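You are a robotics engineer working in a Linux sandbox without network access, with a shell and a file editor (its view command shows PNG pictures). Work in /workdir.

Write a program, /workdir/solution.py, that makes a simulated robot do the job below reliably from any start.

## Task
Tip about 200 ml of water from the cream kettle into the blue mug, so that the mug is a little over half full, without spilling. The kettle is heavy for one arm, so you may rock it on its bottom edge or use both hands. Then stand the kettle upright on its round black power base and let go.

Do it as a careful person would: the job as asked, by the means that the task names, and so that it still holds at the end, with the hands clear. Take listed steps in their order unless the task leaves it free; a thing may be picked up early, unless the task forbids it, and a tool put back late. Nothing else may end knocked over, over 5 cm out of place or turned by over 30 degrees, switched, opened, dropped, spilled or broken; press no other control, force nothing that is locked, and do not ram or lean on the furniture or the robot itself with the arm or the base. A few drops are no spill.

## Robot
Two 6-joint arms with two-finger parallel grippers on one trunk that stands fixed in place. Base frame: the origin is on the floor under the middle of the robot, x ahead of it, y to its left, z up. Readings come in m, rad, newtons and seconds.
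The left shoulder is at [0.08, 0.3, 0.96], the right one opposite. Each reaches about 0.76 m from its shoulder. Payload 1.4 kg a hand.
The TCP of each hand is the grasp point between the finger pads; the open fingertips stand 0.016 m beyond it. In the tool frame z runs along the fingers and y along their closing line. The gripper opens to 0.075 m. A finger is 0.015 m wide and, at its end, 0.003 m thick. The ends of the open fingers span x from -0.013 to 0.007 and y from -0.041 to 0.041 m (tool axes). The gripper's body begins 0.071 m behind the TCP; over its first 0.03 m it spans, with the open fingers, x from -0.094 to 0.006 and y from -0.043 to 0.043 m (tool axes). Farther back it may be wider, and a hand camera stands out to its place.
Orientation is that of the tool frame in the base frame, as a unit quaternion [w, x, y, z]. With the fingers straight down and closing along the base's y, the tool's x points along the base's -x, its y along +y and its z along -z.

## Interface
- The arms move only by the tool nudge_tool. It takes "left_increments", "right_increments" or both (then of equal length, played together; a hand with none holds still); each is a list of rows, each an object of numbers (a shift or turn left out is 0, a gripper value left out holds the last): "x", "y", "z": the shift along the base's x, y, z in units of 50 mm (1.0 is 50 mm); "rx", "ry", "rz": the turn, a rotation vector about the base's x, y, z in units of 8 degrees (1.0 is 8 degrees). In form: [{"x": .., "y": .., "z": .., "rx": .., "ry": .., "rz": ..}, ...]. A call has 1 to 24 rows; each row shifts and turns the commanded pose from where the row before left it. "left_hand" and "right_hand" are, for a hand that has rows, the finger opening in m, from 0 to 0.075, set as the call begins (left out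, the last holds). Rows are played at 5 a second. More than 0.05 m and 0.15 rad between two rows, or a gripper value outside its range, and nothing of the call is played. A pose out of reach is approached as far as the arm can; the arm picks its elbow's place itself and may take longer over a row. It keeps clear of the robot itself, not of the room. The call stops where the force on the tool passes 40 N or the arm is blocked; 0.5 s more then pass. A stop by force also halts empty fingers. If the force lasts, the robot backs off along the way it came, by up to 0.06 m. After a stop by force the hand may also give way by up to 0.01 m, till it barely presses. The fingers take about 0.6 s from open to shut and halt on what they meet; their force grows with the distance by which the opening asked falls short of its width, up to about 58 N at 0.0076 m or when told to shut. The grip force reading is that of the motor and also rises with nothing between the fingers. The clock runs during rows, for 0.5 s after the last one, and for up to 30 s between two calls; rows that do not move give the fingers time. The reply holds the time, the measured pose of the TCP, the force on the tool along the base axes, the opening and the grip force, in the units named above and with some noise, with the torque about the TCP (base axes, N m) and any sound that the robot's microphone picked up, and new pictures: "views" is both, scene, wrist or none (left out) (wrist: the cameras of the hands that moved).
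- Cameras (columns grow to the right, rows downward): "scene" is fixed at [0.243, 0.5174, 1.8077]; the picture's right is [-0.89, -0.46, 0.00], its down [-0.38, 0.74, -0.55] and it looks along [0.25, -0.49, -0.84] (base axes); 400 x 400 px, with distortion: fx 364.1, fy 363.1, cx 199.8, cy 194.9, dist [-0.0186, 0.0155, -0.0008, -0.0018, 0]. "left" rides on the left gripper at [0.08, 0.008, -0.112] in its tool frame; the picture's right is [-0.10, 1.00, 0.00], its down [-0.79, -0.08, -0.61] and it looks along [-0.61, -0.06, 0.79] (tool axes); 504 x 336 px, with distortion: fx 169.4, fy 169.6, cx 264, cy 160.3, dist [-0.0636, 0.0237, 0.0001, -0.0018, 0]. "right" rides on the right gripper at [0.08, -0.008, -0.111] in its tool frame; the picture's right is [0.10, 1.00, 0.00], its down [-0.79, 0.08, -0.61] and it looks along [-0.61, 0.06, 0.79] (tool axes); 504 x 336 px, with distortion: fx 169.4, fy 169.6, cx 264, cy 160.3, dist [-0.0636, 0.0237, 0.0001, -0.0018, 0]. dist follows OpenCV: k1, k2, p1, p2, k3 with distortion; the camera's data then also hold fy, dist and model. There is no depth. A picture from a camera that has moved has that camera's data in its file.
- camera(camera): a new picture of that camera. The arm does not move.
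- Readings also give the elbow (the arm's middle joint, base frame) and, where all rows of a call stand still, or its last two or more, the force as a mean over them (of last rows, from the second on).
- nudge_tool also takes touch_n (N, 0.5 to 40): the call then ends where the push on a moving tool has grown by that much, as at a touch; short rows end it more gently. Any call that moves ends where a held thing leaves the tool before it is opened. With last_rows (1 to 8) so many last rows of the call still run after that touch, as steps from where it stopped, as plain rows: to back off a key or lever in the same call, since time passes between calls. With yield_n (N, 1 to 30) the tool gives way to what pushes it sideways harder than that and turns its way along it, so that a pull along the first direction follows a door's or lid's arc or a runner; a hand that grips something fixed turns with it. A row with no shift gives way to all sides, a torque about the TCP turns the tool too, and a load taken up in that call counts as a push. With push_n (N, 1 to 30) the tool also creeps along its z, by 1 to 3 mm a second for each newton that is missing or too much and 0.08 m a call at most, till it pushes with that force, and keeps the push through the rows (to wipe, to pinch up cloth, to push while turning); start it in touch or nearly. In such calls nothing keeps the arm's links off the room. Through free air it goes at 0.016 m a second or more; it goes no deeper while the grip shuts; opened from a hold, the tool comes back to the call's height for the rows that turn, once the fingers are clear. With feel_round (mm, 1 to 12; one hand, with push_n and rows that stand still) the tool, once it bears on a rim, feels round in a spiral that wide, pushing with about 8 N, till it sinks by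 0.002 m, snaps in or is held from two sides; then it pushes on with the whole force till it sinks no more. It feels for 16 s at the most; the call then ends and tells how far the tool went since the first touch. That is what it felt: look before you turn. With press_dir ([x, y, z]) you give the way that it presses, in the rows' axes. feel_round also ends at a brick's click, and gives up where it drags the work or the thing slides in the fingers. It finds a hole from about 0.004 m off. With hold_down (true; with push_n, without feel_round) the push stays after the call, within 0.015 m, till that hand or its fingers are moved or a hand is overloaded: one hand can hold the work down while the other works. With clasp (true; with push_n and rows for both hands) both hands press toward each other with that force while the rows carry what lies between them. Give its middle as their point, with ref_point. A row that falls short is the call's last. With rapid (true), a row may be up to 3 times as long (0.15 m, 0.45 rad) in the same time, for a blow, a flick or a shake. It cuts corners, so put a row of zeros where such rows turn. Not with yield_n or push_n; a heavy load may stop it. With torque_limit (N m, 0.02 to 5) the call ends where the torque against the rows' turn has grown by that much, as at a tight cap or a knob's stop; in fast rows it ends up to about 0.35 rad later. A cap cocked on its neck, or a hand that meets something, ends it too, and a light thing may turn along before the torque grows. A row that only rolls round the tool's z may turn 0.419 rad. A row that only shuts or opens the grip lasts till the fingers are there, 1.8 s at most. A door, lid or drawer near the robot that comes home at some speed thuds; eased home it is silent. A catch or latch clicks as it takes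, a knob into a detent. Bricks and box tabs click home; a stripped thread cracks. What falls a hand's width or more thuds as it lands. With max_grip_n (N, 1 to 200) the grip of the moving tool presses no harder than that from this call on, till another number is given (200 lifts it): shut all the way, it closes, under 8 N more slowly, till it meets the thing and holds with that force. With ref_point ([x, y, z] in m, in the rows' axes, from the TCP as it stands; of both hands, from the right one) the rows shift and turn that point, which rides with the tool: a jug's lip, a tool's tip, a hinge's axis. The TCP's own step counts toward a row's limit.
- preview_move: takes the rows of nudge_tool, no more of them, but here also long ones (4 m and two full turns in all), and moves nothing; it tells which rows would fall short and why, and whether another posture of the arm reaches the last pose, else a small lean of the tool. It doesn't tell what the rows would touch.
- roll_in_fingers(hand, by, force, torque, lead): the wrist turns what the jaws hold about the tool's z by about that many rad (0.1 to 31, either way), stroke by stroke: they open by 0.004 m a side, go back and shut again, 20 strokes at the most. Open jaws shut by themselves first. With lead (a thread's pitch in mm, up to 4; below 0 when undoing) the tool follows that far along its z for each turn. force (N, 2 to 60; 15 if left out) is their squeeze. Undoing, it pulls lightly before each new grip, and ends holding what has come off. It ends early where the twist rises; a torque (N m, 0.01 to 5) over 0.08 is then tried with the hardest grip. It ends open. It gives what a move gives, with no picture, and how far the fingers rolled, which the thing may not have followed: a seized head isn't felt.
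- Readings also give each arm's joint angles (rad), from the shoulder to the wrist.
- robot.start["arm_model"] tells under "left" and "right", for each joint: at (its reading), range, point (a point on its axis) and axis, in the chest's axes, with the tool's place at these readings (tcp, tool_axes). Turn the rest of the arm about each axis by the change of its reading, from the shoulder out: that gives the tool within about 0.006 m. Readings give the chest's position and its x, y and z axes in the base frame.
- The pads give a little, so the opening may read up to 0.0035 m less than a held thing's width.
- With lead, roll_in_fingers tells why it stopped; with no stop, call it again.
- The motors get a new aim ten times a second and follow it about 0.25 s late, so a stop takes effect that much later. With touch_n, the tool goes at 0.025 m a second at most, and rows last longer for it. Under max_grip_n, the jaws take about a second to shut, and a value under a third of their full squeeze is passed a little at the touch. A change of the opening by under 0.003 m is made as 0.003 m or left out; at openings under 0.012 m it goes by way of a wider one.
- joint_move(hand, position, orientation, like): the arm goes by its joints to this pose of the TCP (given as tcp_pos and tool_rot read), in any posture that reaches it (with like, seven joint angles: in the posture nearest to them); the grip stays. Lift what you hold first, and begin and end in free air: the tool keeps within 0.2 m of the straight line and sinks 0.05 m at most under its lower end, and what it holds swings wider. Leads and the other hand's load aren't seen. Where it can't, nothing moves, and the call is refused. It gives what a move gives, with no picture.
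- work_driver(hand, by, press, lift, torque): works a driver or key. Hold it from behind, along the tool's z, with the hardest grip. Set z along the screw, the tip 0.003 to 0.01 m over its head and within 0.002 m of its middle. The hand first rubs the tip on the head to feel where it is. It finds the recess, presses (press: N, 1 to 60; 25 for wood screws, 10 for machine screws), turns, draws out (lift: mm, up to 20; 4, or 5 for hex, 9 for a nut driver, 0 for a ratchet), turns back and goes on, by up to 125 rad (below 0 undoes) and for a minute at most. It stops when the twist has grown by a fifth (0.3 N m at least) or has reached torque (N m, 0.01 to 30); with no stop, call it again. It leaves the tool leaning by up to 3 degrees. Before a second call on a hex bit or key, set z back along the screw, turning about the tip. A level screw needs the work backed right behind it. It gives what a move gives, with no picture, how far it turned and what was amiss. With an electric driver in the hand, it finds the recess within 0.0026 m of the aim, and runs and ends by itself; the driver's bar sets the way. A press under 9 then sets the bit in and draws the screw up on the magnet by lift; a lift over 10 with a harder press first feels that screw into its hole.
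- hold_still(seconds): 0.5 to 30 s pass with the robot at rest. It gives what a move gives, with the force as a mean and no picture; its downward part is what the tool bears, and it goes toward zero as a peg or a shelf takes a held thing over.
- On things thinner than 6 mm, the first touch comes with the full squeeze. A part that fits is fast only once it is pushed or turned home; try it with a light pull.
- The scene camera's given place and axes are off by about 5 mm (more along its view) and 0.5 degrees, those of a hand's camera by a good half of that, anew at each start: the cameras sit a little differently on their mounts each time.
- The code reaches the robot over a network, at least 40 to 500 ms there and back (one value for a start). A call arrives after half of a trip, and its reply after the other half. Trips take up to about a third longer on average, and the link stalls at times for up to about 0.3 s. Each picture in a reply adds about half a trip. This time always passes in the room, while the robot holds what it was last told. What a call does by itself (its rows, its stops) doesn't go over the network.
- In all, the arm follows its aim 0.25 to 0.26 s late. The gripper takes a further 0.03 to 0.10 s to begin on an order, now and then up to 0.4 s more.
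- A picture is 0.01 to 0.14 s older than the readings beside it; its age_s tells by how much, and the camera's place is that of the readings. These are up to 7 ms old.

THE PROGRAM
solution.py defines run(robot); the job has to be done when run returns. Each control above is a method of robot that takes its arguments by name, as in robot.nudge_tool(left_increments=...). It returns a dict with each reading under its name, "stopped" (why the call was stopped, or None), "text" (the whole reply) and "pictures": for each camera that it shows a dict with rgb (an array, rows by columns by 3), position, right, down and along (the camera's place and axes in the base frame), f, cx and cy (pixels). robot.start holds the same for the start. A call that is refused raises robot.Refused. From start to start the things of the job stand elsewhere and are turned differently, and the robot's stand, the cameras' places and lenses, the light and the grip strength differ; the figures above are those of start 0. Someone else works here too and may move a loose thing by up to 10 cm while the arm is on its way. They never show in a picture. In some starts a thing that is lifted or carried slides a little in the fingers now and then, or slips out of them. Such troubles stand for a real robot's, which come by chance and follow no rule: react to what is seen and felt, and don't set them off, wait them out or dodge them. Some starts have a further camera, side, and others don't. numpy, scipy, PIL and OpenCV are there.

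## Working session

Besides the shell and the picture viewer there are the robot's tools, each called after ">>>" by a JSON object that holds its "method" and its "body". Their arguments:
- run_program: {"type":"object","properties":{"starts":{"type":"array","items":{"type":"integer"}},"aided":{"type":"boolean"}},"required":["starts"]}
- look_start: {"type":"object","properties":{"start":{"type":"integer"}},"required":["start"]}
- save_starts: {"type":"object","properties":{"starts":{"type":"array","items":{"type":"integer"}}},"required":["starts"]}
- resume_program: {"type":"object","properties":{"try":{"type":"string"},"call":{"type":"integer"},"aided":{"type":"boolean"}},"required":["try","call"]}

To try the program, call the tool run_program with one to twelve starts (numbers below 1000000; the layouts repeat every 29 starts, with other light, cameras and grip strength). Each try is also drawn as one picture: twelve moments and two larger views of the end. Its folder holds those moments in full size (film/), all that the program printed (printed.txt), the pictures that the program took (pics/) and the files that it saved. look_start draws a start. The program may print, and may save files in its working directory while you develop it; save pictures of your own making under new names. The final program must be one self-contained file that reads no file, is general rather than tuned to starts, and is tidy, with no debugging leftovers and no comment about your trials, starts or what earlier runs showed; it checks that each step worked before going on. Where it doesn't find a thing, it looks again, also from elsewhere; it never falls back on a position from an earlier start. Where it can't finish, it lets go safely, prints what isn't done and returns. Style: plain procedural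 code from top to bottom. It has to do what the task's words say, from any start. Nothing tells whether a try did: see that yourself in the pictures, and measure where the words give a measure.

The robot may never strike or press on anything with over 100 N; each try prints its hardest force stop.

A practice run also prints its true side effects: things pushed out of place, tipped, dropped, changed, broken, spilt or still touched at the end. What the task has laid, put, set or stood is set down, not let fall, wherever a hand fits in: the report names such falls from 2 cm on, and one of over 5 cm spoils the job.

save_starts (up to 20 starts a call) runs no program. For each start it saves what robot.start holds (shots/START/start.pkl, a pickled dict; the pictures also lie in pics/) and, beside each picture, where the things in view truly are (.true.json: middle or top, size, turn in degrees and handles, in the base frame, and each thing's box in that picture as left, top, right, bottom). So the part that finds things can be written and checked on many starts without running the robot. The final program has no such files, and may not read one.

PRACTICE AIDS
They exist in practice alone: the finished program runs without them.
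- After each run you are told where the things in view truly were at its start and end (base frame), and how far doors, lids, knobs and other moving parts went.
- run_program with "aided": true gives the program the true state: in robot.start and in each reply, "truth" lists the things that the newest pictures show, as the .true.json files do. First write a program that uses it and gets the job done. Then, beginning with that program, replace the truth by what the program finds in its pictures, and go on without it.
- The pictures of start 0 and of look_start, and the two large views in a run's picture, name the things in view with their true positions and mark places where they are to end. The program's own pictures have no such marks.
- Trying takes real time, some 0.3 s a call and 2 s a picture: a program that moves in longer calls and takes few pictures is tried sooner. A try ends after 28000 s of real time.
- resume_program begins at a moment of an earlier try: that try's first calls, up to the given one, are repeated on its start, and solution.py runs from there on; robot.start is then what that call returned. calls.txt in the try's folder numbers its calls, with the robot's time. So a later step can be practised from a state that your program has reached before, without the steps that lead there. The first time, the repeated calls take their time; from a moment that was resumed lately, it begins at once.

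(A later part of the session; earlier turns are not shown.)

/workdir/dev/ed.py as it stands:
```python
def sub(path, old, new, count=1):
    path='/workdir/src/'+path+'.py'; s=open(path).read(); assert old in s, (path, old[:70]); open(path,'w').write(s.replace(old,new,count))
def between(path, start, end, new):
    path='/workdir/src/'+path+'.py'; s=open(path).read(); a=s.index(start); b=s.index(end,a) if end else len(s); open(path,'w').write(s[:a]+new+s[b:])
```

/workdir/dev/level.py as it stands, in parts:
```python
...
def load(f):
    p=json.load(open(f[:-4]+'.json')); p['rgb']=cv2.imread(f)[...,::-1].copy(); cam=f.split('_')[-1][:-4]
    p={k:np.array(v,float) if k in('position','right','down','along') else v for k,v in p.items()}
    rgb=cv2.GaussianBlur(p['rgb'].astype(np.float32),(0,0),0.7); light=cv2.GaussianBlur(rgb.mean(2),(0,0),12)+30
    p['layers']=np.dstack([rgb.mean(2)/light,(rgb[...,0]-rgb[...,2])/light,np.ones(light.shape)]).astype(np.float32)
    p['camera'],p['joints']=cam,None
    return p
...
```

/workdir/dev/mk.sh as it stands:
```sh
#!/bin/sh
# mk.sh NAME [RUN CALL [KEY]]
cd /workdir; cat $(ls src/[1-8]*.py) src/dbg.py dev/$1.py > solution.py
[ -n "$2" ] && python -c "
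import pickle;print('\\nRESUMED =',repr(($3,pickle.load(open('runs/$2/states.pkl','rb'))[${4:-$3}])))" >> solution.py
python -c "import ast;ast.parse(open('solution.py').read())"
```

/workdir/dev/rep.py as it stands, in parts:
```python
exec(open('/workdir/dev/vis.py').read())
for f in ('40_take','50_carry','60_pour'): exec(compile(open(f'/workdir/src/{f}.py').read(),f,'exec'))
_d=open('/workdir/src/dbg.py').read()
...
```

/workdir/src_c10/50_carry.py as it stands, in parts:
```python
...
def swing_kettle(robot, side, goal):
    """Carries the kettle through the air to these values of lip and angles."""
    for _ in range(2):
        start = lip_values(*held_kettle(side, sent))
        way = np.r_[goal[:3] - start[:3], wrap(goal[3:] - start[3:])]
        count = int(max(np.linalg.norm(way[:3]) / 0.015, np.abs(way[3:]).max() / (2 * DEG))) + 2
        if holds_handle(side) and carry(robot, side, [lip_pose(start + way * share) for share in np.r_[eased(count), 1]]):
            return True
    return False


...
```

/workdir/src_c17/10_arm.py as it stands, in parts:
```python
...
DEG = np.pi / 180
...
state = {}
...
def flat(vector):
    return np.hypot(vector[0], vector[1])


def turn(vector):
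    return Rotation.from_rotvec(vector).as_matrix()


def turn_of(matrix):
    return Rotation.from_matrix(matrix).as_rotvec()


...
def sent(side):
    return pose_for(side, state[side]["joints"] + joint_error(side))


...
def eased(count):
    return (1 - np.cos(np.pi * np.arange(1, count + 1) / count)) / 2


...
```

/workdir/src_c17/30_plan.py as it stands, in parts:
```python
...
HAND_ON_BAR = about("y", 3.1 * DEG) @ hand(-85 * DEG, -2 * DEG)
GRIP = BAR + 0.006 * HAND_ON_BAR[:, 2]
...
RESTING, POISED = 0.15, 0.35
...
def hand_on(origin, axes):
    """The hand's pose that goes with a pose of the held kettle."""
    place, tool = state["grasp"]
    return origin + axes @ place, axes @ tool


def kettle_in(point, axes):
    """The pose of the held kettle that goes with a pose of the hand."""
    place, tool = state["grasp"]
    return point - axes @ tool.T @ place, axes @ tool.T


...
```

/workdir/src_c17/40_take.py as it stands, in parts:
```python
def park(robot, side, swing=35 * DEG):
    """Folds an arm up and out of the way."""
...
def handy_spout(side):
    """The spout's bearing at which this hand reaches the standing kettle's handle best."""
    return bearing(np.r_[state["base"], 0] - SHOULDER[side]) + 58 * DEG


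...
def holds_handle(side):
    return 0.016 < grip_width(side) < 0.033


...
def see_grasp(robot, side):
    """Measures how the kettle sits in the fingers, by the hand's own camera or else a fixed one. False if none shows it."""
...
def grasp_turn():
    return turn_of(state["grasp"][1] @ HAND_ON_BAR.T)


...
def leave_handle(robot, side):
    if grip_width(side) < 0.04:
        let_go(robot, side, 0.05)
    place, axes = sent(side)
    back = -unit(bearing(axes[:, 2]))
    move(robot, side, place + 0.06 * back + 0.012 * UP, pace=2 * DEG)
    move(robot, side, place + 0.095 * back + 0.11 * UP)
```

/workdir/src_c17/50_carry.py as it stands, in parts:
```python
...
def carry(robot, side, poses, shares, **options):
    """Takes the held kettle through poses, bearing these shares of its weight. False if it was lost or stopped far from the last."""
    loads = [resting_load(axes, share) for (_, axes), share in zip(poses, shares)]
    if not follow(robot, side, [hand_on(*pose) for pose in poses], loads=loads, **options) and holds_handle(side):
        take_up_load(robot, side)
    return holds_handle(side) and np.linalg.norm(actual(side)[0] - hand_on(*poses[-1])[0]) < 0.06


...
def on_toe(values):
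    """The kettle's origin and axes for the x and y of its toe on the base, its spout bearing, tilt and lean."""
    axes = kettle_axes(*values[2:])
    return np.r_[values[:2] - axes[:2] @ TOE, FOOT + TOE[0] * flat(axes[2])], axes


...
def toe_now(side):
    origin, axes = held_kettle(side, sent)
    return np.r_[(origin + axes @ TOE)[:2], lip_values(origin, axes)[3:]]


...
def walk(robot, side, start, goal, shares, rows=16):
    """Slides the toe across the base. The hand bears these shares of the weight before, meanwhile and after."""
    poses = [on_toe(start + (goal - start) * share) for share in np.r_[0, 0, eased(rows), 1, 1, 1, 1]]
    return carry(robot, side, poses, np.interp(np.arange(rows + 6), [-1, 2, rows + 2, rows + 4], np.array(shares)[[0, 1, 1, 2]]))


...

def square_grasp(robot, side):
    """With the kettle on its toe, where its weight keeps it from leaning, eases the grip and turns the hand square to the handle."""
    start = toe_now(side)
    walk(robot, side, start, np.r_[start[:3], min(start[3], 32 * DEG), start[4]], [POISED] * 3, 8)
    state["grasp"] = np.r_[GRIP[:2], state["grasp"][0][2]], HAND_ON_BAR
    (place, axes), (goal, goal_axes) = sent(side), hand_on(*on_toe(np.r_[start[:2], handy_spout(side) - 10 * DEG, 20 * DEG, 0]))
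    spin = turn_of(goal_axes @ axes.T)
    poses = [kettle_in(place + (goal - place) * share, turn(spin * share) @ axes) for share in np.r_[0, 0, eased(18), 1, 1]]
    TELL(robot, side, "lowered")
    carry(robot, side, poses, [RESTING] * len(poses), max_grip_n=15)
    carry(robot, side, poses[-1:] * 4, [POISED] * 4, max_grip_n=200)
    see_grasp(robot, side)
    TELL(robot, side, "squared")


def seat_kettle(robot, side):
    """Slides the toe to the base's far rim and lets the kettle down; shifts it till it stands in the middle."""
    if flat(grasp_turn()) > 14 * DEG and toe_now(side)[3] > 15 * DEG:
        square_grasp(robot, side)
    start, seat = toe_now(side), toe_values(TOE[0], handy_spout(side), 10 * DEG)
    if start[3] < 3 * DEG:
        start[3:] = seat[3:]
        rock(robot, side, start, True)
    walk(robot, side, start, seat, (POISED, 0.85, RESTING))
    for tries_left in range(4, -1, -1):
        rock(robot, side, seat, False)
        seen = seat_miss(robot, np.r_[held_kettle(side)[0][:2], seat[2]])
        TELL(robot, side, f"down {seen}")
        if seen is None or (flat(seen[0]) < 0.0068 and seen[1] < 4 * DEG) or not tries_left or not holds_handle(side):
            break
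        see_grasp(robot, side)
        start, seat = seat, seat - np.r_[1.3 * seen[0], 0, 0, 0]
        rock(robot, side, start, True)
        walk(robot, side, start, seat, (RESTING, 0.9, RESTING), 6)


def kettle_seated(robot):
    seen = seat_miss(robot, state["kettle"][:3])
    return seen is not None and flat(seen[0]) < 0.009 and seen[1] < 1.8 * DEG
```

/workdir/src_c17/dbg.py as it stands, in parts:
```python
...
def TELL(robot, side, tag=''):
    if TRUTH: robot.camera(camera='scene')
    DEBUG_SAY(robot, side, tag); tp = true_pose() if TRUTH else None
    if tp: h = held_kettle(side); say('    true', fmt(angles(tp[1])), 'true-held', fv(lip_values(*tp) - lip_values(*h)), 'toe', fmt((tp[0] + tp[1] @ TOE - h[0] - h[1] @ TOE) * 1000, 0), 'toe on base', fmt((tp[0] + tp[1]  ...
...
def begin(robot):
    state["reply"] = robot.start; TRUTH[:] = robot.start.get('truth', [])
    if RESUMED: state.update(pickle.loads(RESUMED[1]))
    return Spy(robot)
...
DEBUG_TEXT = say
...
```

```bash
cd /workdir && python - <<'E'
exec(open('dev/ed.py').read())
between('50_carry','def square_grasp','def seat_kettle','''def square_grasp(robot, side):
    """Eases the grip and turns the hand square to the handle while the kettle sinks nearly flat, where it can't lean along."""
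    start = toe_now(side)
    walk(robot, side, start, np.r_[start[:3], min(start[3], 32 * DEG), start[4]], [POISED] * 3, 8)
    state["grasp"] = np.r_[GRIP[:2], state["grasp"][0][2]], HAND_ON_BAR
    (place, axes), (goal, goal_axes) = sent(side), hand_on(*on_toe(np.r_[start[:2], handy_spout(side) - 10 * DEG, 12 * DEG, 0]))
    spin = turn_of(goal_axes @ axes.T)
    poses = [kettle_in(place + (goal - place) * share, turn(spin * share) @ axes) for share in np.r_[0, 0, eased(18), 1, 1]]
    TELL(robot, side, "lowered")
    carry(robot, side, poses, [RESTING] * len(poses), max_grip_n=10)
    carry(robot, side, poses[-1:] * 4, [POISED] * 4, max_grip_n=200)
    see_grasp(robot, side)
    TELL(robot, side, "squared")


''')
sub('50_carry','''    if flat(grasp_turn()) > 14 * DEG and toe_now(side)[3] > 15 * DEG:
        square_grasp(robot, side)
''','''    for _ in range(2):
        if holds_handle(side) and flat(grasp_turn()) > 14 * DEG and toe_now(side)[3] > 10 * DEG:
            square_grasp(robot, side)
''')
E
sh dev/mk.sh e73 078_start232 76; grep -n "" runs/085_start232/calls.txt | sed -n '110,122p'; ls runs/085_start232
```

```text
110:110 247.1 s camera
111:111 250.7 s camera
112:112 252.2 s joint_move
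113:113 257.7 s nudge_tool
114:114 257.9 s camera
115:115 267.2 s camera
116:116 269.6 s camera
117:117 273.3 s nudge_tool
118:118 273.6 s camera
119:119 278.9 s nudge_tool
120:120 280.6 s nudge_tool
121:121 280.8 s camera
122:122 290.4 s camera
calls.txt
film
film.png
pics
printed.txt
solution.py
states.pkl
```

```bash
cd /workdir && python -c "
import pickle; print(sorted(pickle.load(open('runs/085_start232/states.pkl','rb')).keys()))"; sed -n 1,60p src/dbg.py | grep -n -A14 "def begin"; cat > dev/e74.py <<'E'

say = DEBUG_TEXT = print
def DEBUG_FIT(*a): pass
def run(robot):
    robot = begin(robot); side = 'left'; state['reply'] = robot.start
    if holds_handle(side): seat_kettle(robot, side)
    leave_handle(robot, side); park(robot, side); print(kettle_seated(robot))
E
sh dev/mk.sh e74 085_start232 116
```

```text
[77, 78, 79, 80, 81, 82, 83, 84, 85, 86, 87, 88, 89, 90, 91, 92, 93, 94, 95, 96, 97, 98, 99, 100, 101, 102, 103, 104, 105, 106, 107, 108, 109, 110, 111, 112, 113, 114, 115, 116, 117, 118, 119, 120, 121, 122, 123, 124, 125, 126, 127, 128, 129, 130, 131, 132, 133]
```

>>> {"method": "resume_program", "body": {"try": "085_start232", "call": 116, "aided": true}}

```text
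start 232: the program ran to its end; ended at 315 s after 17 calls; force stops 0; side effects: none; picture: runs/086_start232/film.png
truly, at the start (base frame, m): kettle middle [0.794, 0.139, 0.974], turned -45.0 degrees; mug middle [0.434, -0.067, 0.907], turned -178.0 degrees; kettle base middle [0.772, 0.161, 0.871], turned -45.0 degrees; ukulele middle [0.779, -0.339, 0.894], turned -137.0 degrees; cleaning sponge middle [0.587, 0.064, 0.875]; tap head middle [0.585, 0.585, 1.009], turned to 0.0 degrees (shut 0.0, open 85.0); ukulele a string middle [0.757, -0.342, 0.929], slid to -0.0 (shut 0.0, open 0.003); ukulele e string middle [0.765, -0.334, 0.929], slid to -0.0 (shut 0.0, open 0.003); ukulele c string middle [0.774, -0.326, 0.929], slid to -0.0 (shut 0.0, open 0.003); ukulele g string middle [0.782, -0.318, 0.929], slid to -0.0 (shut 0.0, open 0.003); plug middle [0.511, 0.68, 0.886], turned -45.0 degrees; kettle switch middle [0.743, 0.054, 0.898], turned to 0.0 degrees (shut 0.0, open 14.0); picks drawer middle [0.748, -0.171, 0.66], slid to 0.0 (shut 0.0, open 0.35); bench tuner middle [0.82, -0.17, 0.87], turned -45.0 degrees; kettle lid middle [0.775, 0.159, 1.075], turned to -0.0 degrees (shut 0.0, open 82.0)
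truly, at the end (base frame, m): kettle middle [0.748, 0.134, 0.974], turned -137.0 degrees; mug middle [0.434, -0.067, 0.907], turned -178.0 degrees; kettle base middle [0.77, 0.16, 0.871], turned -46.0 degrees; tap head middle [0.585, 0.585, 1.009], turned to 0.0 degrees (shut 0.0, open 85.0); plug middle [0.511, 0.68, 0.886], turned -45.0 degrees; room light switch rocker middle [0.414, 0.838, 1.243], turned to 7.0 degrees (shut -7.0, open 7.0)
truly, parts that move: tap head turns from 0 (shut) to 85 (open) degrees: 0 at the start, 0 to 0 on the way, 0 at the end; ukulele a string slides from 0 (shut) to 3 (open) mm: -0 at the start, -0 to -0 on the way, -0 at the end; ukulele e string slides from 0 (shut) to 3 (open) mm: -0 at the start, -0 to -0 on the way, -0 at the end; ukulele c string slides from 0 (shut) to 3 (open) mm: -0 at the start, -0 to -0 on the way, -0 at the end; ukulele g string slides from 0 (shut) to 3 (open) mm: -0 at the start, -0 to -0 on the way, -0 at the end; kettle switch turns from 0 (shut) to 14 (open) degrees: 0 at the start, 0 to 0 on the way, 0 at the end; picks drawer slides from 0 (shut) to 350 (open) mm: 0 at the start, 0 to 0 on the way, 0 at the end; kettle lid turns from 0 (shut) to 82 (open) degrees: -0 at the start, -0 to -0 on the way, -0 at the end
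lowered #118 t273 e[3 -2 -14] r[-1 1 -0] w22.4 lag71 F[0 0 -5] K[0.707 0.227] y-118 t25 B[0.770 0.160] y-46
    true [62.6 24.8 -1.9] true-held [100 -27 -4][-36.4 2.0 23.4] toe [-20 -40 -19] toe on base [59 83 3]
  grasp left True [ 3. 11. 13.] [ -9.9   1.  -20.8] 0.0228
squared #122 t280 e[13 21 -9] r[1 -0 4] w22.8 lag86 F[-9 4 -10] K[0.705 0.172] y-120 t14 B[0.770 0.160] y-46
    true [58.3 7.9 11.7] true-held [-8 -2 -6][-1.8 0.7 -2.4] toe [-2 -7 -8] toe on base [42 84 7]
down (array([-0.   , -0.004]), np.float64(0.007403396648275427)) #126 t297 e[-3 -0 1] r[-0 0 -0] w22.8 lag4 F[5 -0 0] K[0.772 0.155] y-137 t0 B[0.770 0.160] y-46
    true [43.3 -0.0 0.1] true-held [-1 -9 1][-3.7 -0.4 0.4] toe [-1 -8 1] toe on base [79 -4 0]
True
```

```bash
cd /workdir && sed -i 's/    if holds_handle(side): seat_kettle/    see_grasp(robot, side); TELL(robot, side, "landed")\n    if holds_handle(side): seat_kettle/' dev/e74.py && sh dev/mk.sh e74 085_start232 116 115
```

```text
(no output)
```

>>> {"method": "resume_program", "body": {"try": "085_start232", "call": 116, "aided": true}}

```text
start 232: the program ran to its end; ended at 353 s after 27 calls; force stops 0; side effects: none; picture: runs/087_start232/film.png
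truly, at the start (base frame, m): kettle middle [0.794, 0.139, 0.974], turned -45.0 degrees; mug middle [0.434, -0.067, 0.907], turned -178.0 degrees; kettle base middle [0.772, 0.161, 0.871], turned -45.0 degrees; ukulele middle [0.779, -0.339, 0.894], turned -137.0 degrees; cleaning sponge middle [0.587, 0.064, 0.875]; tap head middle [0.585, 0.585, 1.009], turned to 0.0 degrees (shut 0.0, open 85.0); ukulele a string middle [0.757, -0.342, 0.929], slid to -0.0 (shut 0.0, open 0.003); ukulele e string middle [0.765, -0.334, 0.929], slid to -0.0 (shut 0.0, open 0.003); ukulele c string middle [0.774, -0.326, 0.929], slid to -0.0 (shut 0.0, open 0.003); ukulele g string middle [0.782, -0.318, 0.929], slid to -0.0 (shut 0.0, open 0.003); plug middle [0.511, 0.68, 0.886], turned -45.0 degrees; kettle switch middle [0.743, 0.054, 0.898], turned to 0.0 degrees (shut 0.0, open 14.0); picks drawer middle [0.748, -0.171, 0.66], slid to 0.0 (shut 0.0, open 0.35); bench tuner middle [0.82, -0.17, 0.87], turned -45.0 degrees; kettle lid middle [0.775, 0.159, 1.075], turned to -0.0 degrees (shut 0.0, open 82.0)
truly, at the end (base frame, m): kettle middle [0.747, 0.141, 0.974], turned -132.0 degrees; mug middle [0.434, -0.067, 0.907], turned -178.0 degrees; kettle base middle [0.77, 0.16, 0.871], turned -46.0 degrees; tap head middle [0.585, 0.585, 1.009], turned to 0.0 degrees (shut 0.0, open 85.0); plug middle [0.511, 0.68, 0.886], turned -45.0 degrees; room light switch rocker middle [0.414, 0.838, 1.243], turned to 7.0 degrees (shut -7.0, open 7.0)
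truly, parts that move: tap head turns from 0 (shut) to 85 (open) degrees: 0 at the start, 0 to 0 on the way, 0 at the end; ukulele a string slides from 0 (shut) to 3 (open) mm: -0 at the start, -0 to -0 on the way, -0 at the end; ukulele e string slides from 0 (shut) to 3 (open) mm: -0 at the start, -0 to -0 on the way, -0 at the end; ukulele c string slides from 0 (shut) to 3 (open) mm: -0 at the start, -0 to -0 on the way, -0 at the end; ukulele g string slides from 0 (shut) to 3 (open) mm: -0 at the start, -0 to -0 on the way, -0 at the end; kettle switch turns from 0 (shut) to 14 (open) degrees: 0 at the start, 0 to 0 on the way, 0 at the end; picks drawer slides from 0 (shut) to 350 (open) mm: 0 at the start, 0 to 0 on the way, 0 at the end; kettle lid turns from 0 (shut) to 82 (open) degrees: -0 at the start, -0 to -0 on the way, -0 at the end
  grasp scene True [ 4.  1. 21.] [-38.2 -10.6  22.4] 0.0224
landed #119 t269 e[2 -6 -14] r[-1 0 -1] w22.4 lag76 F[2 -0 -4] K[0.750 0.245] y-114 t42 B[0.770 0.160] y-46
    true [56.8 40.7 11.1] true-held [-11 -4 3][-0.3 0.3 0.1] toe [-12 -4 3] toe on base [49 87 3]
lowered #121 t285 e[1 -7 -1] r[-0 -1 -1] w22.4 lag78 F[8 -3 -6] K[0.740 0.228] y-117 t34 B[0.770 0.160] y-46
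    true [56.3 32.8 11.4] true-held [93 -40 -30][-37.8 11.1 25.3] toe [-40 -42 -15] toe on base [50 87 5]
  grasp left True [ 5. -1. 15.] [-17.4  -4.8  24.1] 0.0228
squared #125 t293 e[7 10 2] r[2 -3 2] w22.8 lag74 F[1 0 -10] K[0.700 0.203] y-166 t19 B[0.770 0.160] y-46
    true [11.4 15.3 11.6] true-held [-9 -7 0][-0.1 -0.6 -0.2] toe [-7 -7 -0] toe on base [-10 79 3]
lowered #127 t306 e[7 8 -7] r[2 -2 1] w22.8 lag86 F[3 0 -10] K[0.701 0.202] y-166 t20 B[0.770 0.160] y-46
    true [11.1 16.2 11.7] true-held [32 -92 -26][-27.3 7.2 11.4] toe [-4 -48 -17] toe on base [-12 78 3]
  grasp left True [ 3.  5. 13.] [-18.1  -3.4  14.7] 0.0228
squared #131 t313 e[12 18 8] r[1 -4 5] w22.8 lag59 F[-1 1 -4] K[0.699 0.189] y-155 t20 B[0.770 0.160] y-46
    true [22.0 15.0 13.0] true-held [-10 -3 -6][-1.6 1.1 -0.6] toe [-12 -5 -6] toe on base [-4 80 5]
down (array([-0.002,  0.004]), np.float64(0.0068834386024426925)) #136 t333 e[2 1 -0] r[-0 -0 0] w22.4 lag11 F[1 -0 3] K[0.768 0.164] y-132 t0 B[0.770 0.160] y-46
    true [48.1 -0.0 -0.1] true-held [-13 2 1][0.6 -0.1 0.0] toe [-13 3 1] toe on base [83 4 0]
True
```

```bash
cd /workdir && python dev/final.py && cp solution.py dev/final_c17.txt && md5sum solution.py && grep -n "truth\|DEBUG\|TELL\|open(" solution.py
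```

```text
unused top-level: []
mug_outline unused {'z'} unknown set()
see_fingers unused {'eye'} unknown set()
1475 lines; longest 140 ; over 140: 0
88ff63bedfcdcbab0300a6fc41fe7c56  solution.py
```

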